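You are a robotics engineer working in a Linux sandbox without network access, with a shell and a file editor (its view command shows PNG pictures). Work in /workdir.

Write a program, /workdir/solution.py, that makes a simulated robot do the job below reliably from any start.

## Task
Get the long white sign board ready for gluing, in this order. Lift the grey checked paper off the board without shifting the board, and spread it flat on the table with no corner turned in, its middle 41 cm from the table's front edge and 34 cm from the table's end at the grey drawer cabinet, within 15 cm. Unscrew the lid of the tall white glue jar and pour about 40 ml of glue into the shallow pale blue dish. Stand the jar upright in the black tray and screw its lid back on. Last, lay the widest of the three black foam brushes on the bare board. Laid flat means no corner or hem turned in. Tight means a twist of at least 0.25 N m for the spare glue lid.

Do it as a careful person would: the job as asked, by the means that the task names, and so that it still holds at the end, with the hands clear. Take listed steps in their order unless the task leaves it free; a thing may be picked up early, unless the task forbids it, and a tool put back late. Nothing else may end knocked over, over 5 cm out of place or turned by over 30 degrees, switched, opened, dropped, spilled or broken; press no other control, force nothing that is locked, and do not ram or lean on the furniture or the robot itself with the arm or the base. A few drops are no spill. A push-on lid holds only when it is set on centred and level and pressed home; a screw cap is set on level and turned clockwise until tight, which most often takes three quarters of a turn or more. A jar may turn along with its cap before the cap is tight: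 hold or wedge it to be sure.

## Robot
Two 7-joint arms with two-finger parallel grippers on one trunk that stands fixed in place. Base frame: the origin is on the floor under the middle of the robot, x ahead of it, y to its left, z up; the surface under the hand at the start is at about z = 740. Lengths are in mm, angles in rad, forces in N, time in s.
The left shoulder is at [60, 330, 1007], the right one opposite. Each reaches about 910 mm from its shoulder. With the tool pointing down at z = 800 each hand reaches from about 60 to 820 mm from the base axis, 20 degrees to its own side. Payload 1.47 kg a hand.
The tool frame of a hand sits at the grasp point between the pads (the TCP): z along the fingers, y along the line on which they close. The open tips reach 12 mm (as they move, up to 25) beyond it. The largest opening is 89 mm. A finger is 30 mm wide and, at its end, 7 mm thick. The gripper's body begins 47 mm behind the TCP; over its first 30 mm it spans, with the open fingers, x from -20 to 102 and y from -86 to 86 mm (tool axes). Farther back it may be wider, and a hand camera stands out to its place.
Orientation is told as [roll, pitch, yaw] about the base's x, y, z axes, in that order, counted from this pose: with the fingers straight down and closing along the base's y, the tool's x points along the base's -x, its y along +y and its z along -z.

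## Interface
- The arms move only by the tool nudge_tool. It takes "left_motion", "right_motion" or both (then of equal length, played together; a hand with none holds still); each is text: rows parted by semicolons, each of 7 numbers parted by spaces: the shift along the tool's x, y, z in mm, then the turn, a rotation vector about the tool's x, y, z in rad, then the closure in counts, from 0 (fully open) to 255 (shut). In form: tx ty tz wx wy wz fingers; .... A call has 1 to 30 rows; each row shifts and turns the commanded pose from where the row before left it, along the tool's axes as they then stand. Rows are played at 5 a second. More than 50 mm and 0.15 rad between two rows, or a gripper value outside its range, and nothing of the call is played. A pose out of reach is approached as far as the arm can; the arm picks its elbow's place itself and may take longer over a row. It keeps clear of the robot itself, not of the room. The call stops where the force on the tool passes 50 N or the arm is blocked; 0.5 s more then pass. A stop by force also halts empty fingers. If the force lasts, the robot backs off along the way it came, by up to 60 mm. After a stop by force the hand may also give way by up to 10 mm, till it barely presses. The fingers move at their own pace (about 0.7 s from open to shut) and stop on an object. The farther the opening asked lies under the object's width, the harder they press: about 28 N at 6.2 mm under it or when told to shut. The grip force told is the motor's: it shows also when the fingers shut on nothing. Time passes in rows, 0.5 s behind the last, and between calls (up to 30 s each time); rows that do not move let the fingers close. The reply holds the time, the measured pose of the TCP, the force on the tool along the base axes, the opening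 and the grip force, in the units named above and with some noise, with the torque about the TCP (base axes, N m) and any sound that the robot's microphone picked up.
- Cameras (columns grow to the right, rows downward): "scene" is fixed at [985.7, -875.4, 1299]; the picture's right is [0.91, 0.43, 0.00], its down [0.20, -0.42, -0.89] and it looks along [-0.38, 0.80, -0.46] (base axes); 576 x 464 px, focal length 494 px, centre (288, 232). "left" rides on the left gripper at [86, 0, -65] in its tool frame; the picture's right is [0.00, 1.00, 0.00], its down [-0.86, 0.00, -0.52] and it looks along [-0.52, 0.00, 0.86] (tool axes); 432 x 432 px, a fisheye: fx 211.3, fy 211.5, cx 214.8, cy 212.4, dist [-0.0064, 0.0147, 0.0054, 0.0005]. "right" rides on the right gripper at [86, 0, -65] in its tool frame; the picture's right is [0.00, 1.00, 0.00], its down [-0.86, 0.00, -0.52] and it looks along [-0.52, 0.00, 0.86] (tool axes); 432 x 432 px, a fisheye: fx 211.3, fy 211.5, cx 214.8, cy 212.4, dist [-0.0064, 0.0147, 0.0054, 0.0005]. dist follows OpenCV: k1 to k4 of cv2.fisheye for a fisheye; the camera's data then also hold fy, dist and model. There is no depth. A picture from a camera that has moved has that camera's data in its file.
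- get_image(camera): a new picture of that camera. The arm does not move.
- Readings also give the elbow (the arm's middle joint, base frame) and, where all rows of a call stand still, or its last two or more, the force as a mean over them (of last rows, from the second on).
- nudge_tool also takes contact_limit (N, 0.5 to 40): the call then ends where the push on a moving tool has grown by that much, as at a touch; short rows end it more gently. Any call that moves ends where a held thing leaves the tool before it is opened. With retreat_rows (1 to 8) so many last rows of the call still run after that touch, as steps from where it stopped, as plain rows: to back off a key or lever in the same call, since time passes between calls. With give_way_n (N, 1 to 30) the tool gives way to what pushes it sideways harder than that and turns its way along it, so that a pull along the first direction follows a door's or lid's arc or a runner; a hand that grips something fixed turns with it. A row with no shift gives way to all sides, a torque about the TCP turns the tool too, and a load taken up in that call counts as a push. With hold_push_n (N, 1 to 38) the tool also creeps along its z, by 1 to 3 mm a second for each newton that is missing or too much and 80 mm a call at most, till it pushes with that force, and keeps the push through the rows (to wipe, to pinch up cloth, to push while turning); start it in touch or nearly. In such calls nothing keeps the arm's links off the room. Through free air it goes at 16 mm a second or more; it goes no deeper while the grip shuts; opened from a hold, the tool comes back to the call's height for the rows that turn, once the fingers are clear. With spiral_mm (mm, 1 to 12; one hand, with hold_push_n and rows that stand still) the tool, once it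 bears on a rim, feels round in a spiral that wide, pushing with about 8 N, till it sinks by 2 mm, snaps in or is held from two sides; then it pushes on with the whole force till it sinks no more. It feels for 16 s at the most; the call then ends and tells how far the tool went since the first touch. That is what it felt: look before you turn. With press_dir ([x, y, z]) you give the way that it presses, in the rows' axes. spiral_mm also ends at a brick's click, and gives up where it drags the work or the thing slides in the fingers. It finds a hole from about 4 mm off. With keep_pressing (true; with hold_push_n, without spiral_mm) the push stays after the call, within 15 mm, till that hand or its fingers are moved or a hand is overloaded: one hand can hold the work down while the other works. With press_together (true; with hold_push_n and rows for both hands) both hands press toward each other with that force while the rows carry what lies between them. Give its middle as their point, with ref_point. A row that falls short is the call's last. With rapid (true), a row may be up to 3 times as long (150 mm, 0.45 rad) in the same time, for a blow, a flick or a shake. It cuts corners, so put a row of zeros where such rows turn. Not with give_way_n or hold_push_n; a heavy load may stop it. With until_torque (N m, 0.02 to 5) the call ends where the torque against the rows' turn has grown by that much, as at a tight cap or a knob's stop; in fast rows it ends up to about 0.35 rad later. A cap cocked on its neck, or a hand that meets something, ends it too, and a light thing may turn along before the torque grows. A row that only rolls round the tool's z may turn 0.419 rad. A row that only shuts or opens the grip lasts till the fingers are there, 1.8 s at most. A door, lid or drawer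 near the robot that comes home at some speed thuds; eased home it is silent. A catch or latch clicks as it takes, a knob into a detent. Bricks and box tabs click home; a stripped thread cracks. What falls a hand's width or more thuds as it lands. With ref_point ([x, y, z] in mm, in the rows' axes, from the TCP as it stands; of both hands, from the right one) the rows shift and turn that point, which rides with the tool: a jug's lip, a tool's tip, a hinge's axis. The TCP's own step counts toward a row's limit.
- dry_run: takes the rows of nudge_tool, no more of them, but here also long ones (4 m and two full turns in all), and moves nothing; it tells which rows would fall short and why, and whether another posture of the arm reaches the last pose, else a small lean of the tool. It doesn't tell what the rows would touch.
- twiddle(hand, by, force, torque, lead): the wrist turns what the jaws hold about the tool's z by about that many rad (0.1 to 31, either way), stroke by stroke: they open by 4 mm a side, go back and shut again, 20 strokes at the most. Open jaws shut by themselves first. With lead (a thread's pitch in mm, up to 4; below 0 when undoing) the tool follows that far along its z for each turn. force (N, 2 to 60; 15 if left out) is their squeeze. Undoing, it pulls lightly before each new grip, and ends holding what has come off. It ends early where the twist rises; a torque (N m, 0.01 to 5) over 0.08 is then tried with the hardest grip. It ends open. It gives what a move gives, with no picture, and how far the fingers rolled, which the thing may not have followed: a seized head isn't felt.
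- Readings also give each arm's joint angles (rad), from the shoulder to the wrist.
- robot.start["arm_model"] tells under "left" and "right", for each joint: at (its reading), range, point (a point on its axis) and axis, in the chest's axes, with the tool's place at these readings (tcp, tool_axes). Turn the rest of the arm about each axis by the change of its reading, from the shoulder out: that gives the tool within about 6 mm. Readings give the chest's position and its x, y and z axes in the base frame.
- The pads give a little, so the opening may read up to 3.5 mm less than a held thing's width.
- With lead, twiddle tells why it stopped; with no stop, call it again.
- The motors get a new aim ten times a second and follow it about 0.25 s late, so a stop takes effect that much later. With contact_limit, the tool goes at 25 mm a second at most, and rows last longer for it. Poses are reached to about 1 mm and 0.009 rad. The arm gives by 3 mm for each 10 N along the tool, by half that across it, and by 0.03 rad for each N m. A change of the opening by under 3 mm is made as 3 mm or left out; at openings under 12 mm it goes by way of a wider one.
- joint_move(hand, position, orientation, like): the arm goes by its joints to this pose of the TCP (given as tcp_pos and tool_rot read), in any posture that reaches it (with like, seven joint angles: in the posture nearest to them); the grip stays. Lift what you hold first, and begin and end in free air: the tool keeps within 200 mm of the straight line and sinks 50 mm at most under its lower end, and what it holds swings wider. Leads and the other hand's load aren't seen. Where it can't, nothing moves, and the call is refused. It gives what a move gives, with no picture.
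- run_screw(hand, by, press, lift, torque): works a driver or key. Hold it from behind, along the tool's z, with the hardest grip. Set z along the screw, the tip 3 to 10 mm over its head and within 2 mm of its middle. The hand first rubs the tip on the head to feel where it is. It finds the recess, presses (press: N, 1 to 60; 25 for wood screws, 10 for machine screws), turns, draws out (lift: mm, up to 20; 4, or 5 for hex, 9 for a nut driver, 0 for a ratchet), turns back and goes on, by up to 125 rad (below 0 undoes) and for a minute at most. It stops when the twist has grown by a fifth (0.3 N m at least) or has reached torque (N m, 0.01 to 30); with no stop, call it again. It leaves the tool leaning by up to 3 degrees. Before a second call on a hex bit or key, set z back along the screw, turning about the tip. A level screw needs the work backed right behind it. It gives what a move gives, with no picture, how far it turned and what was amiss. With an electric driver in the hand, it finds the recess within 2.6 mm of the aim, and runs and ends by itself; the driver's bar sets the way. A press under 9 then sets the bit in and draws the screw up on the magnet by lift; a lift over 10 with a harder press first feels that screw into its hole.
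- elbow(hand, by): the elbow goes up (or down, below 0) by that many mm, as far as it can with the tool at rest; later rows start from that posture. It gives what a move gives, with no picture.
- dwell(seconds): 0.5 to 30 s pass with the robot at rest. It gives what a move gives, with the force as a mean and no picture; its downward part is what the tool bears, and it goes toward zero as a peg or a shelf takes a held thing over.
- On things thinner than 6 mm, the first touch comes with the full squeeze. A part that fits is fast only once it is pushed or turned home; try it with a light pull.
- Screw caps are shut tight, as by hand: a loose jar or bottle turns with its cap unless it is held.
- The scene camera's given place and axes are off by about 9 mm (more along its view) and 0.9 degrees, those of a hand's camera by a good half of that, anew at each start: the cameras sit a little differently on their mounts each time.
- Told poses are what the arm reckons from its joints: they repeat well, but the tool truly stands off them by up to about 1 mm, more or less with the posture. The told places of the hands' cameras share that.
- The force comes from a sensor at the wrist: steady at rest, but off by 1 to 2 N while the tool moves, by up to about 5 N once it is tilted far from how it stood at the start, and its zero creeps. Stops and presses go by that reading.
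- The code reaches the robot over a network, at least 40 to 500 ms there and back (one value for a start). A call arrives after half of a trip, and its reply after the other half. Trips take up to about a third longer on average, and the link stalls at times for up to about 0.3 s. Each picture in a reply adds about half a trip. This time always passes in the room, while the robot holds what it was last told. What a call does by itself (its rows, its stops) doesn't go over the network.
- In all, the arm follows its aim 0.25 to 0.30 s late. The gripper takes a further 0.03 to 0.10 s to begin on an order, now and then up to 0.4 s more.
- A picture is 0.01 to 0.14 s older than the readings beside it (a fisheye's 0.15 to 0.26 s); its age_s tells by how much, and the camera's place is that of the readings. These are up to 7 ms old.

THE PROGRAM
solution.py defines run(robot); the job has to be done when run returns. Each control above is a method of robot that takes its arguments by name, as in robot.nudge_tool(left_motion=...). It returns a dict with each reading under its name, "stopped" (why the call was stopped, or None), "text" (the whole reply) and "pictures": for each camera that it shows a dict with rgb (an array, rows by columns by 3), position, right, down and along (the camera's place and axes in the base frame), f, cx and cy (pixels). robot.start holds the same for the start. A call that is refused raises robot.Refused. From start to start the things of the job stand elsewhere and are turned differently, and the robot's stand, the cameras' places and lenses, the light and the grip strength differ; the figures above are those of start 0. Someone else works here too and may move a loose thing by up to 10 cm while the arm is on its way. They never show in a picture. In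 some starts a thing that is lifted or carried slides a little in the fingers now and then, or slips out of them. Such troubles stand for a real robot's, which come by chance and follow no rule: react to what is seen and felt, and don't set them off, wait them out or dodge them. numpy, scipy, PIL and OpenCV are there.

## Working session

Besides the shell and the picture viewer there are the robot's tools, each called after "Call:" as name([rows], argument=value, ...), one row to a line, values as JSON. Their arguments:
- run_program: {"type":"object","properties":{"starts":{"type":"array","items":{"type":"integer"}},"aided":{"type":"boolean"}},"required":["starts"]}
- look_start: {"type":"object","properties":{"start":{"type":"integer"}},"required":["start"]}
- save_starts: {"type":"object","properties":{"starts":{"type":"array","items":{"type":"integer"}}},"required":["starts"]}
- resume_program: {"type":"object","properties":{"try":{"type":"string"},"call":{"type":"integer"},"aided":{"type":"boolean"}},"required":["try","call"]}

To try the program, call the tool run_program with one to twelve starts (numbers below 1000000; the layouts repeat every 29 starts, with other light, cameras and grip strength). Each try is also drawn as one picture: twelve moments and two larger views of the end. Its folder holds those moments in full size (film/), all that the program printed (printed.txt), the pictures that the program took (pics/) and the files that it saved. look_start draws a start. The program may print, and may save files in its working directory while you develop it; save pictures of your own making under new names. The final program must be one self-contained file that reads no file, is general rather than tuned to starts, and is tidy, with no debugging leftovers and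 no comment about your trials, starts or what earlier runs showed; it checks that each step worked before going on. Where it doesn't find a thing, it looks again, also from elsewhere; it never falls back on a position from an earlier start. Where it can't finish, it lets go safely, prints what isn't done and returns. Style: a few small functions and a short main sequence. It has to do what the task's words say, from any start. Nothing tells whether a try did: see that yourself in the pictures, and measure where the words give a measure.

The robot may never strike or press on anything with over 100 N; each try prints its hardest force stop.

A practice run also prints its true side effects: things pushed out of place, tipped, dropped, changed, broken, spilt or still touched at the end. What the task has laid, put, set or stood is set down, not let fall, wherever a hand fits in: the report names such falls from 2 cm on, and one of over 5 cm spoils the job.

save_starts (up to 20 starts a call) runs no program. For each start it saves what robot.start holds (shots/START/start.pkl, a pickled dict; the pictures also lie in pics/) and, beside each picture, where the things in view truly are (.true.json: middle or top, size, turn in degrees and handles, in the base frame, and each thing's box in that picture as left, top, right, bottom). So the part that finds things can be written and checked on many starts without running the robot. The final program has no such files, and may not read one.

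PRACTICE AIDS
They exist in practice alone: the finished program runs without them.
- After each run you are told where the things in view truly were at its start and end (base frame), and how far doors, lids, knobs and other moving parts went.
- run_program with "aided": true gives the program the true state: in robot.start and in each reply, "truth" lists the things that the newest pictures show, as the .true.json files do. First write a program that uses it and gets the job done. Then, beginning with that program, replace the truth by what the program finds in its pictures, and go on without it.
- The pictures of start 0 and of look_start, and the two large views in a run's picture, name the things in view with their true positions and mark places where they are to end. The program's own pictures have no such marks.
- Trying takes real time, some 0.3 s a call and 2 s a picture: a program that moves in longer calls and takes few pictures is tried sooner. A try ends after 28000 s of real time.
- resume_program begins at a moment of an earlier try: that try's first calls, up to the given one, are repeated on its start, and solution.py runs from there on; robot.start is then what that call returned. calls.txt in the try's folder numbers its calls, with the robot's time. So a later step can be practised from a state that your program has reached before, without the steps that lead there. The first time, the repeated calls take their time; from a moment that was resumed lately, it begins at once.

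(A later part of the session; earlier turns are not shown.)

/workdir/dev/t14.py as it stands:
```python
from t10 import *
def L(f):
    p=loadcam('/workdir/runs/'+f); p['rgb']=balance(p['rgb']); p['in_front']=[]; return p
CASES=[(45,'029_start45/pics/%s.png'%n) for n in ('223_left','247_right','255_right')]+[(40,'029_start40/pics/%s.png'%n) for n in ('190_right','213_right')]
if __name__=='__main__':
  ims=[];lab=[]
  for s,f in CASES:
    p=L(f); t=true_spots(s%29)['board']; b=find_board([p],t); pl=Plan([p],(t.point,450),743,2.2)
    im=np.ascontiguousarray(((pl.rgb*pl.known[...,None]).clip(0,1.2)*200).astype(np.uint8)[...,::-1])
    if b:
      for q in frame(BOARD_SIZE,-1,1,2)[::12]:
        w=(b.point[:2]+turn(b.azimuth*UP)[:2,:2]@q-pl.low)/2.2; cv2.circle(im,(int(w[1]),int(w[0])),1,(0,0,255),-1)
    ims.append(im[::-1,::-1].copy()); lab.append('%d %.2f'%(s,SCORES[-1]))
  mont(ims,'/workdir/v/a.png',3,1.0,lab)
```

```bash
cd /workdir; sed -n 1,400p dev/parts/c_steps.py
```

```text
# ---------------------------------------------------------------- the bench

def log(bench, tag, *values):  # AID
    print("%6.1f #%d %s" % (bench.robot.now, bench.robot.n, tag), *[np.round(v, 2) if isinstance(v, (float, np.ndarray)) else v for v in values])  # AID


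def view_pose(point, distance, azimuth, lean):
    """The pose from which the hand's camera has point at that distance, well clear of the fingers."""
    rot = pointing(azimuth, lean)
    return point - rot @ (CAMERA_MOUNT + distance * np.array([-0.3, 0.0, 0.95])), rot


class Bench:
    """The two hands and what is known of the table."""

    def __init__(self, robot):
        self.robot = robot
        self.hands = [Hand(robot, "left"), Hand(robot, "right")]
        self.holder = self.turner = None
        self.spots, self.overview = {}, []
        self.jar_open = self.brush_laid = False
        self.tilted = self.screwed = 0.0
        self.setbacks, self.dice = 0, np.random.default_rng(0)

    def other(self, hand):
        return self.hands[hand is self.hands[0]]

    def free_hands(self):
        return [hand for hand in self.hands if hand.holds != "jar"]

    def find(self, name, pictures, near=None):
        return (find_open_jar if name == "jar" and self.jar_open else FINDERS[name])(pictures, near)

    def things(self, jar=True):
        """What stands in the arms' way, as cylinders."""
        own = [("dish", DISH_RADIUS, DISH_TOP)] + jar * [("jar", JAR_RADIUS, TRAY_FLOOR + LID_ON_JAR)]
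        return [[*self.spots[name].point[:2], radius, top] for name, radius, top in own if name in self.spots]

    def go(self, options, things=(), width=OPEN, alone=True):
        """Takes the hand of the best option to the first pose of its path. After setbacks, other good ones get their turn."""
        options = [(hand, cost + 0.2 * self.setbacks * self.dice.random(), path) for hand, cost, path in options]
        return self.take_way(rank(options, things, width), alone)

    def take_way(self, ways, alone=True):
        """Starts on the first of the ranked ways that its arm finds, with the other hand parked unless it has the jar."""
        for hand, path, posture in ways[:5]:
            if alone and self.other(hand) in self.free_hands():
                self.park(self.other(hand))
            try:
                hand.travel(path[0], posture)
                return hand, path
            except self.robot.Refused:
                continue
        raise Trouble("no arm has a clear way there")

    def park(self, hand):
        end = self.spots["corner"].point[1] - 90 if hand.holds else np.inf
        spot = np.array([400.0 if hand.holds else 300.0, min(hand.sign * 600, end), TRAVEL + 80])
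        if np.linalg.norm(hand.p - spot) > 10:
            self.go([(hand, abs(way - 0.6), [(spot, pointing(hand.sign * way))]) for way in (0.6, 0.0, 1.2, -0.6)], alone=False)

    def look(self, hand):
        picture = dict(self.robot.get_image(camera=hand.side)["pictures"][hand.side])
        picture["rgb"] = balance(picture["rgb"])
        picture["position"] = np.array(picture["position"]) - hand.rot @ hand.camera_error
        picture["in_front"] = hand.balls(6) + self.other(hand).balls()
        return picture

    def survey(self, *names):
        """Looks for things over the whole table, and from other places again for those that do not show."""
        left, right = self.hands
        views = ((right, 430, -330, 0.1), (left, 430, 650, 0.1), (right, 740, -230, 0.55),
                 (right, 430, -480, 0.1), (left, 740, 250, 0.55), (left, 430, 130, 0.1))
        for shift in (0, 90, -90):
            self.overview = []
            for hand, x, y, lean in views:
                if hand in self.free_hands():
                    rot = pointing(shift / 300, lean)
                    self.go([(hand, 0, [(np.array([x, y + shift, TABLE + 420]) - rot @ CAMERA_MOUNT, rot)])], alone=False)
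                    self.overview.append(self.look(hand))
            found = {name: self.find(name, self.overview) for name in names}
            log(self, "survey", np.array(SCORES[-len(names):]), *[self.robot.miss(name, spot) for name, spot in found.items()])  # AID
            self.spots.update({name: spot for name, spot in found.items() if spot})
            names = [name for name in names if not found[name]]
            if not names:
                return
        raise Trouble("the %s is not to be seen" % names[0])

    def locate(self, name, distance=280.0):
        """Looks at a thing from close by, and if it does not show, from farther off and from other sides."""
        for farther, swing in ((0, 0.0), (110, 0.6), (110, -0.6)):
            point, options = self.spots[name].point, []
            for hand, lean in itertools.product(self.free_hands(), (0.1, 0.25, 0.5, 0.7, 0.9)):
                azimuth = azimuth_of(point - hand.arm.shoulder) + swing
                cost = abs(lean - 0.25) + apart(point, hand.arm.shoulder) / 1000
                options.append((hand, cost, [view_pose(point, distance + farther, azimuth, lean)]))
            if self.glance(self.go(options, self.things())[0], name):
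                return self.spots[name]
        self.survey(name)
        return self.spots[name]

    def glance(self, hand, name):
        """Looks for a thing from where the hand is."""
        spot = self.find(name, [self.look(hand)], self.spots[name])
        log(self, "glance", hand.side, self.robot.miss(name, spot), SCORES[-1])  # AID
        if spot:
            self.spots[name] = spot
        return spot

    def confirm(self, hand, name, within=15.0):
        """Makes sure that a thing is still where it was last seen."""
        point, seen = self.spots[name].point, self.glance(hand, name)
        if not seen or apart(seen.point, point) > within:
            raise Trouble("the %s is not where it was" % name)
        return seen

    def free_places(self, near, gap):
        """Points of the bare table round near, nearest first, that have a gap to everything on it."""
        plan = Plan(self.overview, (near, 400), TABLE, 4.0)
        rgb = plan.blur(plan.rgb, 3)
        bare = plan.known & (brightness(rgb) > 0.6) & (np.ptp(rgb, axis=2) < 0.08)
        gaps = ndimage.distance_transform_edt(bare) * plan.cell
        for offset in sorted(ring(40, 315, 45), key=np.linalg.norm):
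            point = at_height(near[:2] + offset, TABLE)
            cell = tuple(np.int32((point[:2] - plan.low) / plan.cell))
            if min(gaps[cell], self.gap(point, "dish", "tray", "paper", "board")) > gap:
                yield point

    def gap(self, points, *names):
        """The least gap between points and these things."""
        sizes = dict(tray=TRAY_SIZE, paper=PAPER_SIZE, board=BOARD_SIZE)
        gaps = [self.spots[name].outside(points, sizes[name]) if name in sizes else
                np.linalg.norm(points[..., :2] - self.spots[name].point[:2], axis=-1) - DISH_RADIUS for name in names]
        return np.min(gaps)


# ---------------------------------------------------------------- paper

PINCH, PINCH_INSET = 26.0, 20.0


def tip_pose(point, azimuth, lean):
    """The pose in which the lowest edge of the shut fingers lies on point."""
    rot = pointing(azimuth, lean)
    return point - rot @ [-15 * np.sign(lean), 0, 24], rot


def pinch(hand, take, effort):
    """Gathers a small fold between the fingers while their tips bear on the sheet; a wider one with more effort."""
    hand.opening = PINCH + 6 * effort
    hand.move(above(take, 12))
    hand.touch(above(take, -12))
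    hand.fingers(*[hand.opening] * 3, *np.linspace(hand.opening, SHUT, 8), SHUT, SHUT, SHUT,
                 hold_push_n=min(6 + effort, 8), press_dir=(hand.rot.T @ -UP).tolist())


def move_paper(bench):
    """Pinches the paper up by one edge and lets it spring open at its place, unless it lies there."""
    paper, goal = bench.locate("paper", 330), bench.spots["corner"].point + PAPER_GOAL
    if apart(paper.point, goal) < 90:
        return bench.locate("board", 400)
    options, carry = [], TABLE + 135
    for hand, quarter, lean, azimuth in itertools.product(bench.hands, range(4), np.arange(0, 0.85, 0.1), (-0.3, 0.0, 0.3)):
        back, side = PAPER_SIZE[quarter % 2] / 2 - PINCH_INSET, paper.azimuth + quarter * np.pi / 2
        take = tip_pose(at_height(paper.point, BOARD_TOP) - back * heading(side), side, lean)
        lay = tip_pose(goal - back * heading(azimuth), azimuth, lean)
        options.append((hand, lean + 0.3 * (quarter % 2 == 0) + abs(azimuth), [raised(take, carry), take, raised(take, carry), raised(lay, carry), lay]))
    hand, (_, take, lift, over, lay) = bench.go(options, bench.things(), PINCH)
    bench.confirm(hand, "paper", 30)
    pinch(hand, take, min(bench.setbacks, 3))
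    hand.move(lift, step=10)
    log(bench, "paper lifted", hand.side, hand.width, take[1][:, 2])  # AID
    if hand.width < 0.7:
        raise Trouble("the paper did not come along")
    hand.carry("paper")
    hand.move(over, above(lay, 14), step=18, swing=0.07)
    bench.spots["paper"] = Spot(goal)
    hand.touch(above(lay, -12), 2)
    hand.release(14, 22, 30, 30)
    hand.move(above(lay, 60), step=10)
    log(bench, "let go")  # AID


# ---------------------------------------------------------------- taking the jar

HOLD_LEAN, HOLD_HEIGHT, HOLD_SHORT = np.pi / 2 - 0.175, 59.0, 10.0
CARRY = DISH_TOP + 20 + HOLD_HEIGHT
LID_GRIP, LID_OPENING, STROKE, PITCH = LID_ON_JAR + 9, 65.0, 0.8, 3.0


def hold_pose(foot, azimuth):
    """A level hand round the body of a standing jar."""
    return foot + HOLD_HEIGHT * UP - HOLD_SHORT * heading(azimuth), pointing(azimuth, HOLD_LEAN)


def pour_pose(hand, dish, azimuth, tilt):
    """The held jar tilted with its lip over the middle of the dish."""
    along = heading(azimuth)
    lip = (JAR_HEIGHT - HOLD_HEIGHT) * np.sin(tilt) + 22 * np.cos(tilt) - 5
    p = at_height(dish, CARRY) - hand.sign * lip * np.cross(UP, along) - HOLD_SHORT * along
    return p, turn(-hand.sign * tilt * along) @ pointing(azimuth, HOLD_LEAN)


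def lid_path(holder, foot, azimuth):
    """Over the lid, then round it at both ends of a stroke, with the camera away from the hand that holds the jar."""
    p, middle = foot + LID_GRIP * UP, azimuth + 0.15 * holder.sign
    return [(at_height(p, TRAVEL), pointing(middle))] + [(p, pointing(middle + way * STROKE / 2)) for way in (-1, 1)]


def hold_azimuths(hand):
    return -hand.sign * np.arange(0.7, 2.4, 0.2)


def lid_rooms(bench, holder, foot):
    paths = [lid_path(holder, foot, azimuth) for azimuth in hold_azimuths(holder)]
    return rehearse(bench.other(holder).arm, paths, bench.things(jar=False), LID_OPENING)[0]


def plan_hold(bench, holder, foot):
    """The best way for this hand to hold a jar that stands there, with pouring and the tray in mind: room, azimuth, posture."""
    dish, tray, azimuths = bench.spots["dish"].point, at_height(bench.spots["tray"].point, TRAY_FLOOR), hold_azimuths(holder)
    pairs, paths = list(itertools.product(azimuths, azimuths)), []
    for first, last in pairs:
        take, stand = hold_pose(foot, first), hold_pose(tray, last)
        pours = [pour_pose(holder, dish, (first + last) / 2, tilt) for tilt in (0, 1.7, 0)]
        paths.append([take, raised(take, CARRY), *pours, raised(stand, CARRY), stand])
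    rooms, postures = rehearse(holder.arm, paths, bench.things(jar=False), 2 * JAR_RADIUS)
    only_passing = bench.jar_open and foot[2] < TRAY_FLOOR
    lids = np.ones(len(azimuths)) if only_passing else lid_rooms(bench, holder, foot)
    rooms = np.minimum(rooms, np.minimum.outer(lids, lid_rooms(bench, holder, tray)).ravel())
    best = np.argmax(rooms - [0.02 * (abs(first - last) + abs(abs(first) - 1.5)) for first, last in pairs])
    return rooms[best], pairs[best][0], postures[best]


def sight_jar(bench, hand):
    """Finds the jar from above in three views, which also show how the hand's camera is off."""
    over, options = at_height(bench.spots["jar"].point, TRAVEL), []
    for swing in (0, -0.8, 0.8):
        first, last = (pointing(azimuth_of(over - hand.arm.shoulder) + swing + way) for way in (-0.55, 0.55))
        options += [(hand, 0.1 * abs(swing), [(over + aside * first[:, 1], first), (over, first), (over, last)]) for aside in (-65, 65)]
    effects, points = [], []
    for pose in bench.go(options)[1]:
        if points:
            hand.move(pose)
        spot = bench.confirm(hand, "jar", 35)
        ray = spot.point + LID_ON_JAR * UP - hand.p - hand.rot @ CAMERA_MOUNT
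        effects.append(np.hstack([np.eye(2), hand.rot[:2] - np.outer(ray[:2] / ray[2], hand.rot[2])]))
        points.append(spot.point[:2].copy())
    fit, scatter = np.linalg.lstsq(np.vstack(effects), np.hstack(points), rcond=None)[:2]
    if scatter.sum() > 4 or np.linalg.norm(fit[2:]) > 40:
        raise Trouble("the views of the jar do not agree")
    spot.point[:2] = fit[:2]
    hand.camera_error += fit[2:]
    log(bench, "calibrated", hand.camera_error, scatter, bench.robot.miss("jar", spot))  # AID
    return spot.point


def grip_lid(hand, pose):
    """Comes down round the lid and grips it. Gives the force that was read with nothing held."""
    hand.opening = LID_OPENING
    hand.move(above(pose, 32), within=0.6)
    if hand.touch(pose):
        raise Trouble("the fingers do not get round the lid")
    idle = hand.feel()
    hand.grip(2 * LID_RADIUS, "lid")
    return idle


def shift_jar(bench, place):
    """Carries the shut jar by its lid to a place where a hand gets at its body."""
    hand = min(bench.hands, key=lambda hand: apart(hand.arm.shoulder, bench.spots["jar"].point))
    take = sight_jar(bench, hand) + LID_GRIP * UP, hand.rot
    lay = place + LID_GRIP * UP, hand.rot
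    grip_lid(hand, take)
    hand.carry("jar")
    hand.move(above(take, 40), above(lay, 40), above(lay, 15), step=10)
    hand.touch(above(lay, -8), 2)
    hand.release(56, LID_OPENING, OPEN)
    bench.spots["jar"] = Spot(place)


def choose_hold(bench):
    """Chooses the hand that is to hold the jar, after shifting the shut jar if it stands badly for both."""
    jar, plans = bench.spots["jar"].point, []
    hands, others = ([bench.holder], []) if bench.tilted or bench.jar_open else (bench.hands, bench.free_places(jar, JAR_RADIUS + 20))
    for place in (jar, *itertools.islice(others, 24)):
        plans += [(*plan_hold(bench, hand, place), hand, place) for hand in hands]
        room, azimuth, posture, holder, place = max(plans, key=lambda plan: plan[0] + 0.1 * (plan[4] is jar))
        if room > 0.33:
            break
    if room < 0:
        raise Trouble("no hand gets at the jar")
    log(bench, "hold plan", holder.side, room, azimuth, place - jar)  # AID
    if place is not jar:
        shift_jar(bench, place)
    return holder, azimuth, posture


def hold_jar(bench):
    """One hand takes hold of the jar's body where it stands, unless it has it; the other is to turn the lid."""
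    if bench.holder and bench.holder.holds:
        return
    if bench.setbacks:
        bench.locate("jar", 330)
    holder, azimuth, posture = choose_hold(bench)
    turner = bench.other(holder)
    take = hold_pose(sight_jar(bench, turner), azimuth)
    bench.park(turner)
    holder.travel(above(take, LID_ON_JAR + 40 - HOLD_HEIGHT), posture)
    if holder.touch(take):
        raise Trouble("the fingers do not get round the jar")
    holder.move(take, within=0.7)
    holder.grip(2 * JAR_RADIUS - 1, "jar")
    holder.carry("jar")
    bench.holder, bench.turner = holder, turner


# ---------------------------------------------------------------- the lid

def roll_rows(angle, opening, sink=0.0, swing=0.28):
    """Rows that turn a hand about its fingers' axis, clockwise from above for a positive angle."""
    count = int(abs(angle) / swing) + 1
    return [(UP * sink / count, UP * angle / count, opening)] * count


def regrip_rows(angle, sink=0.0):
    return [(STILL, STILL, LID_OPENING)] + roll_rows(angle, LID_OPENING, sink) + [(STILL, STILL, 54.0), (STILL, STILL, SHUT)]


def lid_resists(turner, idle, rows=()):
    """Plays rows, then pulls the gripped lid up by 3 mm and tells whether the jar holds it back."""
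    stopped = turner.play([*rows, (-3 * UP, STILL, SHUT)] + [(STILL, STILL, SHUT)] * 3)
    if stopped:
        raise Trouble(stopped)
    turner.expect(2 * LID_RADIUS, "lid")
    return (idle - turner.force)[2] > 1.5


def over_jar(bench, end):
    """The turning hand looks at the held jar from above. Gives its pose round the lid, at that end of a stroke."""
    holder, turner = bench.holder, bench.turner
    bench.go([(turner, 0, lid_path(holder, bench.spots["jar"].point, holder.azimuth))])
    return lid_path(holder, bench.confirm(turner, "jar", 8).point, holder.azimuth)[end]


def unscrew(bench):
    """Turns the lid back stroke by stroke till it comes away."""
    hold_jar(bench)
    turner, rows = bench.turner, []
    idle = grip_lid(turner, over_jar(bench, 1))
    for _ in range(20):
        held = lid_resists(turner, idle, rows + roll_rows(-STROKE, SHUT, -PITCH * STROKE / (2 * np.pi)))
        if (idle - turner.force)[2] < 2.6: log(bench, "pull", _, turner.width, turner.force - idle, turner.p[2])  # AID
        if not held and not turner.touch(above(turner.pose, 16), 6):
            turner.expect(2 * LID_RADIUS, "lid")
            turner.carry("lid")
            bench.jar_open, bench.screwed = True, 0.0
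            return turner.rise()
        rows = [(3 * UP, STILL, SHUT)] + regrip_rows(STROKE)
    raise Trouble("the lid does not come off")


def lid_pose(place, azimuth):
    """The fingers round the lid where it lies on the table."""
    return at_height(place, TABLE + LID_HEIGHT + LID_GRIP - LID_ON_JAR), pointing(azimuth)


def lid_options(bench, places):
    """The ways down to a lid on the table, from as high over it as the lid on the jar is seen from; best near the tray."""
    poses = [lid_pose(place, azimuth) for place in places for azimuth in ALL_ROUND]
    return [(bench.turner, apart(pose[0], bench.spots["tray"].point) / 250, [above(pose, TRAVEL - TABLE - LID_GRIP), pose]) for pose in poses]


def holding_hand(foot, azimuth):
    """A jar that stands there with a level hand round it, as cylinders."""
    parts = ((0, 50, 105), (70, 65, 190), (160, 65, 170), (260, 65, 200))
    return [[*(foot - back * heading(azimuth))[:2], radius, TABLE + top] for back, radius, top in parts]


def lay_lid(bench):
    """Lays the lid on the table, clear of where the jar is held now and later; with no room it stays in the hand."""
    turner, holder, tray = bench.turner, bench.holder, bench.spots["tray"].point
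    in_the_way = bench.things() + [part for way in (1.1, 1.5, 1.9) for part in holding_hand(tray, -holder.sign * way)]
    if holder.holds:
        in_the_way += holding_hand(bench.spots["jar"].point, holder.azimuth)
    ways = rank(lid_options(bench, bench.free_places(tray, LID_RADIUS + 24)), in_the_way, LID_OPENING)
    if ways:
        lay = bench.take_way(ways)[1][1]
        bench.spots["lid"] = Spot(at_height(lay[0], TABLE))
        land(turner, lay)
        log(bench, "lid laid", turner.p - lay[0], lay[0] - tray)  # AID
        turner.release(56, LID_OPENING)
        turner.rise()


def open_jar(bench):
    if not bench.jar_open:
        unscrew(bench)
```

```bash
cd /workdir; sed -n 400,760p dev/parts/c_steps.py; cat dev/parts/z_aid.py dev/parts/x_paper.py dev/parts/x_quiet.py dev/parts/x_press.py dev/parts/model0.py | cut -c1-400
```

```text
        unscrew(bench)
    if bench.turner.holds:
        lay_lid(bench)
    return True


def lid_fell_back(bench):
    """Looks whether the lid has fallen onto the standing jar."""
    jar = bench.spots["jar"]
    bench.go([(bench.turner, 0, [(at_height(jar.point, TRAVEL), pointing(azimuth))]) for azimuth in ALL_ROUND])
    seen = find_shut_jar([bench.look(bench.turner)], jar)
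    log(bench, "fell back?", SCORES[-1], seen)  # AID
    return bool(seen) and apart(seen.point, jar.point) < LID_RADIUS


def fetch_lid(bench):
    """Picks the lid up from the table. The hand at the jar lets go for that only if it is in the way."""
    turner, holder = bench.turner, bench.holder
    if bench.setbacks:
        bench.locate("lid")
    hold_jar(bench)
    options = lid_options(bench, [bench.spots["lid"].point])
    ways = rank(options, bench.things() + holding_hand(bench.spots["jar"].point, holder.azimuth), LID_OPENING)
    if not ways:
        step_back(bench)
        ways = rank(options, bench.things(), LID_OPENING)
    rot = bench.take_way(ways)[1][1][1]
    grip_lid(turner, lid_pose(bench.confirm(turner, "lid").point, azimuth_of(rot[:, 0])))
    turner.carry("lid")
    turner.rise()


def land(hand, pose):
    """Lowers the load from a little over pose till it bears on something, and gives the hand's height."""
    hand.move(above(pose, 24), within=0.5)
    hand.touch(above(pose, -14))
    return hand.p[2]


def seat_lid(bench):
    """Sets the lid on the jar's neck, where it sinks lower than on the rim, and grips it anew."""
    turner, seat = bench.turner, above(over_jar(bench, 2), PITCH)
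    rim = land(turner, (seat[0] + 6 * seat[1][:, 1], seat[1]))
    turner.move(above(turner.pose, 8), step=8)
    bench.look(bench.holder)  # AID
    if land(turner, seat) > rim - 5:
        log(bench, "on the rim", rim - seat[0][2], turner.p - seat[0]); bench.robot.tell("spare glue lid", "spare glue jar")  # AID
        rim = max(rim, turner.p[2])
        turner.fingers(SHUT, SHUT, SHUT, hold_push_n=8, spiral_mm=6)
    log(bench, "lid set", rim - seat[0][2], turner.p - seat[0])  # AID
    if turner.p[2] > max(rim - 5, seat[0][2] + 2.5):
        step_back(bench)
        set_down(bench, turner)
        raise Trouble("the lid does not go on")
    turner.release(56, LID_OPENING)
    bench.spots["lid"] = Spot(at_height(seat[0], TABLE))
    turner.move(seat, step=4, within=0.7)
    idle = turner.feel()
    turner.grip(2 * LID_RADIUS, "lid")
    bench.jar_open = False
    return idle


def lid_is_tight(turner, free_moment):
    """Turns on by very little at a time and reads the twist."""
    for _ in range(6):
        turner.play(roll_rows(0.03, SHUT) + [(STILL, STILL, SHUT)] * 2)
        if (turner.moment - free_moment)[2] > 0.36:
            return True
    return False


def tighten(bench):
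    """Turns the gripped lid clockwise stroke by stroke and tells whether it has become tight."""
    turner, free_moment = bench.turner, bench.turner.moment
    while bench.screwed < 11:
        start = turner.rot
        sink = min(PITCH * STROKE / (2 * np.pi), turner.p[2] - TRAY_FLOOR - LID_GRIP)
        stopped = turner.play(roll_rows(STROKE, SHUT, sink, 0.1), until_torque=0.45)
        turner.expect(2 * LID_RADIUS, "lid")
        tight = stopped and lid_is_tight(turner, free_moment)
        stroke = Rotation.from_matrix(start.T @ turner.rot).as_rotvec()[2]
        bench.screwed += max(stroke, 0.2)
        if stopped: log(bench, "screw", bench.screwed, turner.p[2], turner.width, turner.moment - free_moment)  # AID
        if tight:
            return True
        turner.play(regrip_rows(-stroke))
    return False


def screw_on(bench):
    """Screws the lid on tight and takes both hands off the jar. A lid that sits askew is taken off again."""
    if bench.jar_open and not bench.turner.holds:
        fetch_lid(bench)
    hold_jar(bench)
    turner = bench.turner
    idle = seat_lid(bench) if bench.jar_open else grip_lid(turner, over_jar(bench, 2))
    sound = tighten(bench) and bench.screwed > 2.5 and lid_resists(turner, idle)
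    bench.look(bench.holder); bench.robot.tell("spare glue lid")  # AID
    turner.release(56, LID_OPENING)
    if not sound:
        unscrew(bench)
        return False
    bench.park(turner)
    set_down(bench, bench.holder)
    return True


# ---------------------------------------------------------------- carrying the open jar

JAR_TILTS = (40, 50, 55, 60, 63, 67, 71, 76, 82, 90, 96)
JAR_KEEPS = (160, 146, 137, 126, 118, 106, 94, 76, 56, 29, 10)


def pour_options(bench, dish):
    holder = bench.holder
    return [(holder, 0.1 * abs(azimuth - holder.azimuth),
             [raised(holder.pose, CARRY)] + [pour_pose(holder, dish, azimuth, tilt) for tilt in (0, 1.7)])
            for azimuth in hold_azimuths(holder)]


def stand_options(bench, tray):
    holder, foot, options = bench.holder, at_height(tray, TRAY_FLOOR), []
    for azimuth, room in zip(hold_azimuths(holder), lid_rooms(bench, holder, foot)):
        stand = hold_pose(foot, azimuth)
        if room > 0:
            options.append((holder, 0.05 * abs(azimuth - holder.azimuth) - 2 * room, [raised(holder.pose, CARRY), raised(stand, CARRY), stand]))
    return options


def watch(bench, point, aside, height):
    """The turning hand's camera looks at point past the jar that hangs over it."""
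    holder, along = bench.holder, heading(bench.holder.azimuth)
    in_the_way = [[*(holder.p - back * along)[:2], 70, CARRY + 130] for back in (90, 190)]
    in_the_way += [[*(point - holder.sign * side * np.cross(UP, along))[:2], 35, CARRY + 45] for side in (0, 50, 90)]
    options = []
    for offset, twist, up in itertools.product((0, -0.4, 0.4), (-1.8, -1.57, -1.2, 1.2, 1.57, 1.8), (height, height + 40)):
        azimuth = holder.azimuth + aside + offset
        rot = pointing(azimuth + twist)
        pose = at_height(point, TABLE + up) + 0.68 * up * heading(azimuth) - rot @ CAMERA_MOUNT, rot
        options.append((bench.turner, abs(offset) + up / 100 + 0.3 * abs(twist), [pose]))
    bench.go(options, bench.things(jar=False) + in_the_way, 2 * LID_RADIUS if bench.turner.holds else OPEN)


def bring_jar(bench, name, options):
    """Carries the jar over the dish or the tray and has the other hand see that this is still there."""
    hold_jar(bench)
    holder, point = bench.holder, bench.spots[name].point
    bench.park(bench.turner)
    ways = rank(options(bench, point), bench.things(jar=False), 2 * JAR_RADIUS, from_here=True)
    if not ways:
        raise Trouble("the jar has no clear way to the %s" % name)
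    holder.move(*ways[0][1][:2], step=14, swing=0.07)
    for aside, height in ((0, 190), (0.9, 280), (-0.9, 280)):
        watch(bench, point, aside, height)
        seen = bench.glance(bench.turner, name)
        if seen and not aside and apart(seen.point, point) < 20:
            return seen.point
        if seen:
            raise Trouble("the %s has been moved" % name)
    bench.survey(name)
    raise Trouble("the %s has been moved" % name)


def pour(bench):
    """Tips the jar by small steps till the puddle shows how much has run, then by the angle that gives the rest."""
    holder, dish = bench.holder, bring_jar(bench, "dish", pour_options)
    azimuth = holder.azimuth

    def tip(degrees, seconds):
        holder.move(pour_pose(holder, dish, azimuth, np.radians(degrees)), swing=0.06)
        bench.robot.dwell(seconds=seconds)
        ml = glue_in_dish(bench.look(bench.turner), dish)
        if ml and seconds > 1: log(bench, "puddle", degrees, ml, SCORES[-1])  # AID
        return ml

    try:
        for bench.tilted in np.arange(max(bench.tilted, 45), JAR_TILTS[-1], 3):
            poured = tip(bench.tilted, 0.8)
            if poured > 1 and (poured := tip(bench.tilted, 2.5)) > 7:
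                break
        else:
            raise Trouble("no glue shows in the dish")
        keep = np.interp(bench.tilted, JAR_TILTS, JAR_KEEPS) - max(GLUE_ML - poured, 0)
        bench.tilted = np.interp(keep, JAR_KEEPS[::-1], JAR_TILTS[::-1])
        tip(bench.tilted, 5)
        if tip(45, 2) < 22:
            raise Trouble("there is too little glue in the dish")
    finally:
        holder.move(pour_pose(holder, dish, azimuth, 0), swing=0.1)
    return True


def stand_jar(bench):
    """Sets the jar down in the tray, lets it find its feet and grips it anew."""
    holder, foot = bench.holder, at_height(bring_jar(bench, "tray", stand_options), TRAY_FLOOR)
    stand = hold_pose(foot, holder.azimuth)
    bench.turner.rise()
    holder.move(raised(stand, CARRY), above(stand, 25), step=8)
    if not holder.touch(above(stand, -8), 2):
        raise Trouble("the jar does not come to stand")
    bench.spots["jar"] = Spot(foot)
    holder.release(58, 62, 66)
    holder.move(stand, within=0.7)
    holder.grip(2 * JAR_RADIUS - 1, "jar")
    holder.carry("jar")
    return True


# ---------------------------------------------------------------- brush

BRUSH_OPENING, HANDLE = 36.0, 10.0
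BRUSH_SHAPE = np.vstack([patch((-100, 0), (-5, 5), 10), patch((0, 65), (-25, 25), 5)])


def brush_pose(brush, flip, lean):
    """The fingers round a lying brush's handle, a little behind its neck."""
    return tip_pose(brush.point + 3 * UP - 25 * heading(brush.azimuth), brush.azimuth + flip, lean)


def brush_outline(brush):
    return brush.point[:2] + BRUSH_SHAPE @ turn(-brush.azimuth * UP)[:2, :2]


def slide_out(bench):
    """The level shift that takes the lying brush clear of the overhanging rims of the tray and the dish."""
    outline = brush_outline(bench.spots["brush"])
    if bench.gap(outline, "tray", "dish") > 15:
        return STILL
    return max((18 * heading(azimuth) for azimuth in ALL_ROUND), key=lambda shift: bench.gap(outline + shift[:2], "tray", "dish"))


def lay_options(hand, take, brush, board):
    """The ways within reach to lay a brush on the board, once it is gripped in the pose take."""
    options = []
    for way, skew, along, sway in itertools.product((0, np.pi), (0, -0.4, 0.4, -0.75, 0.75), (-130, -65, 0, 65, 130), (0, -0.3, 0.3)):
        azimuth = board.azimuth + way + skew
        neck = at_height(board.point, BOARD_TOP) + along * heading(board.azimuth) + 12 * heading(azimuth)
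        swing = turn(sway * heading(azimuth)) @ turn((azimuth - brush.azimuth) * UP)
        lay = neck + swing @ (take[0] - brush.point), swing @ take[1]
        if hand.arm.excess(above(lay, 60)) < -10:
            options.append((hand, abs(skew) + 2 * abs(sway) + abs(along) / 500, [above(lay, 60), lay]))
    return options


def move_brush(bench):
    """Takes the brush by its handle and lays it on the board, unless it has been laid there."""
    board, brush = bench.locate("board", 400), bench.locate("brush")
    if bench.brush_laid and board.outside(brush_outline(brush), BOARD_SIZE).max() < 12:
        return True
    brush.point[2], options = BOARD_TOP if board.outside(brush.point, BOARD_SIZE) < 0 else TABLE, []
    for hand, flip, lean in itertools.product(bench.hands, (0, np.pi), (0, 0.3, 0.5)):
        take = brush_pose(brush, flip, lean)
        costs = [option[1] for option in lay_options(hand, take, brush, board)]
        if len(costs) > 3:
            options.append((hand, lean + min(costs), [above(take, 130), take]))
    hand, (lift, take) = bench.go(options, bench.things(), BRUSH_OPENING)
    lays = lay_options(hand, take, brush, board)
    take = take[0] + at_height(bench.confirm(hand, "brush").point - brush.point, 0), take[1]
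    hand.opening = BRUSH_OPENING
    hand.move(above(take, 20))
    hand.touch(take)
    hand.grip(HANDLE, "brush")
    hand.carry("brush")
    bench.brush_laid = False
    slide = slide_out(bench)
    log(bench, "slide", slide, bench.gap(brush_outline(bench.spots["brush"]), "tray", "dish"))  # AID
    hand.move((hand.p + slide + UP, hand.rot), step=6)
    hand.move((lift[0] + slide, lift[1]), step=12)
    lay = bench.go(lays, bench.things(), HANDLE)[1][1]
    bench.spots["brush"] = Spot(at_height(lay[0], TABLE))
    hand.move(above(lay, 20))
    hand.touch(above(lay, -8), 2)
    log(bench, "brush down", hand.width, hand.p - lay[0])  # AID
    hand.release(15, 15, 15)
    bench.brush_laid, hand.opening = True, 22.0
    hand.move((hand.p - 40 * hand.rot[:, 2], hand.rot), step=8)


# ---------------------------------------------------------------- the job

def look_round(bench):
    bench.survey("corner", "paper", "tray", "dish", "jar", "brush")
    bench.spots["board"] = bench.spots["paper"]
    return True


def in_the_air(bench, hand):
    """Whether the hand bears a load that does not stand on anything."""
    standing = hand is bench.holder and hand.holds == "jar" and hand.p[2] < TRAY_FLOOR + HOLD_HEIGHT + 3
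    return hand.holds and not standing


def set_down(bench, hand):
    """Lowers any load onto the bare table, lets go and takes the hand up."""
    if in_the_air(bench, hand):
        place = next(bench.free_places(hand.p, 40), hand.p)
        hand.move((at_height(place, hand.p[2]), hand.rot), step=14)
        hand.touch(raised(hand.pose, TABLE + 15), 2)
        bench.spots[hand.holds] = Spot(at_height(place, TABLE))
    if hand.width > 0.7 and hand.p[2] < TRAVEL - 25:
        hand.release(*np.linspace(hand.width + 4, min(hand.width + 34, OPEN), 4))
    hand.rise()


def step_back(bench):
    """Frees the hands for a new attempt; only the loose lid and the lifted open jar stay in them."""
    for hand in sorted(bench.hands, key=lambda hand: hand is bench.holder):
        if not (bench.jar_open and in_the_air(bench, hand)):
            set_down(bench, hand)
        if hand in bench.free_hands():
            bench.park(hand)


def insist(bench, step, tries=7):
    """Repeats a step till it reports that its work is done."""
    bench.setbacks, mishap = 0, None
    for _ in range(tries):
        try:
            if mishap:
                step_back(bench)
            if isinstance(mishap, Dropped) and mishap.name == "lid" and not bench.holder.holds:
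                bench.jar_open = not lid_fell_back(bench)
            mishap = None
            if step(bench):
                return
        except (Trouble, bench.robot.Refused) as trouble:
            log(bench, "TROUBLE " + step.__name__, str(trouble)[:200])  # AID
            bench.setbacks, mishap = bench.setbacks + 1, trouble
            if isinstance(trouble, Dropped):
                bench.spots[trouble.name] = Spot(at_height(trouble.point, TABLE))
    raise Trouble(mishap or "it does not stay as it should")


def let_go(bench):
    """Leaves both hands empty and clear of the table."""
    for hand in sorted(bench.hands, key=lambda hand: hand is bench.holder):
        try:
            set_down(bench, hand)
            bench.park(hand)
        except (Trouble, bench.robot.Refused) as trouble:
            print("The %s hand is not clear: %s" % (hand.side, trouble))


STEPS = ((look_round, "find the things"), (move_paper, "spread the paper on the table"), (open_jar, "unscrew the lid"),
         (pour, "pour the glue"), (stand_jar, "stand the jar in the tray"), (screw_on, "screw the lid on"),
         (move_brush, "lay the brush on the board"))


def run(robot):
    robot = Logged(robot)  # AID
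    bench = Bench(robot)
    for index, (step, _) in enumerate(STEPS):
        if step.__name__ in SKIP: continue  # AID
        try:
            insist(bench, step)
        except Trouble as trouble:
            print("Not done (%s): %s." % (trouble, ", ".join(words for _, words in STEPS[index:])))
            break
    let_go(bench)


WATCHED = ("long gingham paper", "long sign board", "spare glue jar", "spare glue lid", "glue dish", "black drip tray", "wide foam brush")


class Logged:
    def __init__(s, robot):
        s.r = robot; s.start = robot.start; s.Refused = robot.Refused; s.now = 0.0; s.n = 0; s.last = {}; s.truth = {}
    def tell(s, *names):
        for n in names:
            t = s.truth.get(n, {}); print('      true', n, t.get('centre'), t.get('yaw'), t.get('tilt'), t.get('foot_top_z'))
    def miss(s, name, spot):
        if spot is None: return name + ':NONE'
        t = s.truth.get(dict(paper=WATCHED[0], board=WATCHED[1], jar=WATCHED[2], lid=WATCHED[3], dish=WATCHED[4], tray=WATCHED[5], brush=WATCHED[6]).get(name))
        if t is None: return '%s@(%.0f %.0f)' % (name, *spot.point[:2])
        c = np.array(t['centre']) + (45 * heading(np.radians(t['yaw'])) if name == 'brush' else 0)
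        return '%s(%+.1f %+.1f)' % (name, *(spot.point - c)[:2])
    def __getattr__(s, name):
        f = getattr(s.r, name)
        def call(**kw):
            reply = f(**kw); s.n += 1; s.now = reply.get('time_s', s.now)
            st = reply.get('stopped')
            if st and 'changed by as much' not in st and 'torque grew' not in st: print('   call', s.n, name, 'STOP', st[:200])
            for k, v in reply.items():
                if 'sound' in k or 'hear' in k or 'micro' in k: print('   call', s.n, k, v)
            for t in (reply.get('truth') or []) if 'left_tcp_pos' in reply else []:
                if t['name'] in WATCHED and 'centre' in t:
                    s.truth[t['name']] = t
                    c = np.array(t['centre']); now = [c]
                    for side in ('left', 'right'):
                        rot = Rotation.from_euler("xyz", reply[side + "_tool_rot"]).as_matrix() @ STRAIGHT_DOWN
                        now.append((c - reply[side + '_tcp_pos']) @ rot)
                    old = s.last.get(t['name']); s.last[t['name']] = now
                    if old is not None and min(np.linalg.norm(a - b) for a, b in zip(old, now)) > (60 if 'paper' in t['name'] else 2.5):
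                        k = 1 + (np.linalg.norm(now[2]) < np.linalg.norm(now[1]))
                        print('   call %d %s MOVED %s' % (s.n, name, t['name']), old[0], '->', c, 'tilt', t.get('tilt'), 'in hand', np.round(old[k], 0), '->', np.round(now[k], 0))
            return reply
        return call
SKIP=()

def show(robot, tag):
    for t in robot.get_image(camera="scene")["truth"]:
        if "paper" in t["name"]:
            c = np.array(t["own_corners"]); print(tag, t["lies_open"], "top", t["top_z"], np.linalg.norm((c - np.roll(c, 1, 0))[:, :2], axis=1).round().astype(int), c[:, 2])
_log = log
def log(bench, tag, *v):
    if tag == "let go": return show(bench.robot, "   PAPER")
    if tag == "glance":
        v = v[1:]; bench.robot.buf = bench.robot.__dict__.get("buf", "") + " %s %.2f" % (v[0], v[1]); return
    if bench.robot.__dict__.get("buf"): print("      saw" + bench.robot.buf); bench.robot.buf = ""
    _log(bench, tag, *v)

import builtins
def print(*a, **k):
    text = " ".join(str(v) for v in a)
    with open("log.txt", "a") as f: f.write(text + "\n")
    if any(w in text for w in ("TROUBLE", "STOP", "Not done", "not clear", "heard", "PAPER")) and "it sank" not in text: builtins.print(text[:150])

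def show(robot, tag):
    for t in robot.get_image(camera="scene")["truth"]:
        if "paper" in t["name"]:
            c = np.array(t["own_corners"]); print(tag, t["lies_open"], "top", t["top_z"], np.linalg.norm((c - np.roll(c, 1, 0))[:, :2], axis=1).round().astype(int))

def spread(hand, lay):
    hand.touch(above(lay, -12), 2)
    hand.release(14, 22, 30, 30)
    hand.move(above(lay, 45), step=10); show(hand.robot, "let go")
    hand.opening = SHUT
    presses = [(hand, 0, [(lay[0] + 45 * UP, lay[1] @ turn(way * np.pi / 2 * UP))]) for way in (-1, 1)]
    pose = rank(presses, [], SHUT, from_here=True)[0][1][0]
    hand.move(pose)
    hand.touch(above(pose, -60), 6); print(hand.p - lay[0])
    hand.move(above(pose, 15), step=12); show(hand.robot, "pressed")

SKIP = ("unscrew", "pour", "stand_jar", "screw_on", "move_brush")
_log = log
def log(bench, tag, *v):
    if tag != "glance": _log(bench, tag, *v)

MODEL={'arm_model': {'left': {'at': [0.49969, -0.04416, 0.05323, 1.95058, 0.00262, 1.23552, -2.58989], 'range': [[-3.05433, 3.05433], [-2.02458, 2.05949], [-3.05433, 3.05433], [-0.05236, 3.15905], [-3.05433, 3.05433], [-1.65806, 3.10669], [-3.05433, 3.05433]], 'point': [[60.0, 330.0, 0.0], [60.0, 330.0, 0.0], [48.6, 336.2, 292.7], [93.3, 308.7, 295.0], [390.3, 125.6, 255.4], [390.3, 125.6, 255.4],
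```

```bash
cd /workdir; cat dev/parts/x_slide.py dev/parts/x_brush.py; cat dev/t23.py; cat dev/fk.sh; wc -l dev/fake.py; ls runs | tail -20
```

```text
def run(robot):
    robot = Logged(robot); robot.start = {**robot.start, **MODEL, **robot.dwell(seconds=0.5)}
    np.set_printoptions(precision=1, suppress=True, linewidth=200)
    b = Bench(robot); hand = min(b.hands, key=lambda h: h.rot[2, 2]); hand.opening = SHUT
    def rel():
        return (np.array(robot.truth["spare glue lid"]["centre"]) - hand.p) @ hand.rot
    hand.release(56, LID_OPENING); hand.move(above(hand.pose, 100)); b.look(hand); robot.dwell(seconds=0.5)
    az0 = azimuth_of(hand.rot[:, 0]); home = np.array(robot.truth["spare glue lid"]["centre"])
    import builtins; keep = builtins.print
    for k in range(10):
        place = np.array(robot.truth["spare glue lid"]["centre"]); pose = lid_pose(place, az0 + 0.045 * k - 0.2)
        grip_lid(hand, pose); hand.carry("lid"); out = [hand.width, rel()]
        try:
            hand.rise(); out.append(rel()[2]); over, q = hand.pose, hand.joints
            for _ in range(2):
                hand.swing_to(over[0] + [60, hand.sign * 120, 0], over[1] @ turn(0.6 * UP), q); out.append(rel()[2])
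                hand.swing_to(*over, q); out.append(rel()[2])
            land(hand, lid_pose(home, az0))
        except Trouble as t:
            print(k, *out, t); return
        print(k, robot.truth["spare glue lid"]["yaw"] - np.degrees(azimuth_of(hand.rot[:, 0])).round(), *[np.round(o, 1) for o in out])
        hand.release(56, LID_OPENING); hand.move(above(hand.pose, 40))

def state(robot, hand, tag):
    t = robot.truth; f = lambda n: (np.round(t[n]["centre"], 1), t[n].get("yaw"), t[n].get("tilt"))
    print(tag, *f("black drip tray"), *f("wide foam brush"), hand.force.round(1))

def run(robot):
    robot = Logged(robot); b = Bench(robot); b.spots["corner"] = Spot(np.array([275., 510, 740])); robot.dwell(seconds=0.5)
    np.set_printoptions(precision=2, suppress=True, linewidth=200)
    t = robot.truth["wide foam brush"]; az = np.radians(t["yaw"]); brush = Spot(at_height(np.array(t["centre"]) + 45 * heading(az), TABLE), az)
    b.spots["jar"] = Spot(np.array([504., -180, 740]))
    options = [(b.hands[1], 0, [above(brush_pose(brush, flip, 0), 130), brush_pose(brush, flip, 0)]) for flip in (0, np.pi)]
    hand, (lift, take) = b.go(options, b.things(), BRUSH_OPENING); b.look(hand)
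    state(robot, hand, "start")
    hand.opening = BRUSH_OPENING; hand.move(above(take, 20)); hand.touch(take); hand.feel(); state(robot, hand, "down")
    hand.grip(HANDLE, "brush"); hand.feel(); state(robot, hand, "grip")
    other = b.hands[0]; spot = np.array([330., -50, 744 + 24])
    b.go([(other, abs(a - 1.57), [(spot + 30 * UP, pointing(a)), (spot, pointing(a))]) for a in (1.57, 1.0, 0.5)], alone=False)
    other.fingers(SHUT, SHUT, SHUT, SHUT); other.touch((spot - 10 * UP, other.rot)); other.fingers(SHUT, SHUT, SHUT, hold_push_n=12, keep_pressing=True)
    print("press", other.force, other.p)
    variant = any(t["name"] == "blue rag" for t in robot.start["truth"])
    for k in range(0 if variant else 9):
        hand.play(hand.rows_to([(hand.p - 8 * heading(az), hand.rot)], 3, 0.1) + [(STILL, STILL, SHUT)] * 3); state(robot, hand, "pull %d" % k)
    b.look(hand)
    for k in range(10):
        hand.play(hand.rows_to([(hand.p + 12 * UP, hand.rot)], 4, 0.1) + [(STILL, STILL, SHUT)] * 3); state(robot, hand, "lift %d" % k)
        if k in (3, 6): b.look(hand); b.look(other)
    b.look(hand)
from t14 import *
import pickle,os
if not os.path.exists('/tmp/mouths.pkl'):
    C=[]
    for d in sorted(glob.glob('/workdir/runs/04[89]_*')+glob.glob('/workdir/runs/05[57]_*')+glob.glob('/workdir/runs/029_*')):
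        s=int(d.split('start')[1]); tr=true_spots(s%29)['tray'].point
        for f in sorted(glob.glob(d+'/pics/*.png'))[25:]:
            if 'scene' in f: continue
            p=L(f[len('/workdir/runs/'):])
            if apart(p['position'],tr)<150 and 1000<p['position'][2]<1200 and p['along'][2]<-0.7:
                near=Spot(at_height(tr,744.)); sp=find_open_jar([p],near); sc=SCORES[-1]; find_shut_jar([p],near)
                if SCORES[-1]<0.8: C.append((f[14:],Plan([p],(tr,170),840,2.2),tr,sc))
    pickle.dump(C,open('/tmp/mouths.pkl','wb'))
C=pickle.load(open('/tmp/mouths.pkl','rb'))
def v0(plan): return mouth_likeness(plan)
def v1(plan):
    slope = slopes(plan)
    edge = ring_mean(plan, slope / (np.abs(slope) + 0.008), MOUTH_RADIUS - 2.8, MOUTH_RADIUS + 0.8, 1)
    return edge - ring_mean(plan, ramp(plan.light, 0.2, 0.14) + ramp(np.abs(slope), 0.03, 0.07), 0, MOUTH_RADIUS - 5)
def v2(plan):
    slope = slopes(plan)
    edge = ring_mean(plan, slope / (np.abs(slope) + 0.012), MOUTH_RADIUS - 2.8, MOUTH_RADIUS + 0.2, 1)
    return edge - ring_mean(plan, ramp(plan.light, 0.2, 0.14) + ramp(np.abs(slope), 0.03, 0.07), 0, MOUTH_RADIUS - 5)
R=[]
for f,pl,tr,sc in C:
    d=np.hypot(pl.x-tr[0],pl.y-tr[1]); row=[]
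    for v in (v0,v1,v2):
        m=np.where(ring_mean(pl,pl.known,0,MOUTH_RADIUS+4)>0.97,v(pl),-9); row+=[m[d<16].max(),m[d>28].max()]
    R.append(row)
R=np.array(R); np.set_printoptions(precision=2,suppress=True,linewidth=200)
for i in np.argsort(R[:,0])[:26]: print(C[i][0],R[i])
print(len(R),'false max',R[:,1::2].max(0),np.percentile(R[:,1::2],90,axis=0),'median true',np.median(R[:,::2],axis=0))
#!/bin/bash
cd /workdir/dev; export OMP_NUM_THREADS=1
(python3 fake.py $1 $(seq 0 14) > /tmp/f0.txt 2>&1 & python3 fake.py $1 $(seq 15 28) > /tmp/f1.txt 2>&1; wait); cat /tmp/f0.txt /tmp/f1.txt | cut -c1-${2:-220}
92 dev/fake.py
055_start67
055_start68
056_start59
057_start47
057_start48
057_start50
057_start51
057_start52
057_start53
057_start54
057_start59
057_start67
057_start70
058_start38
058_start67
059_start38
059_start67
060_start38
060_start67
061_start70
```

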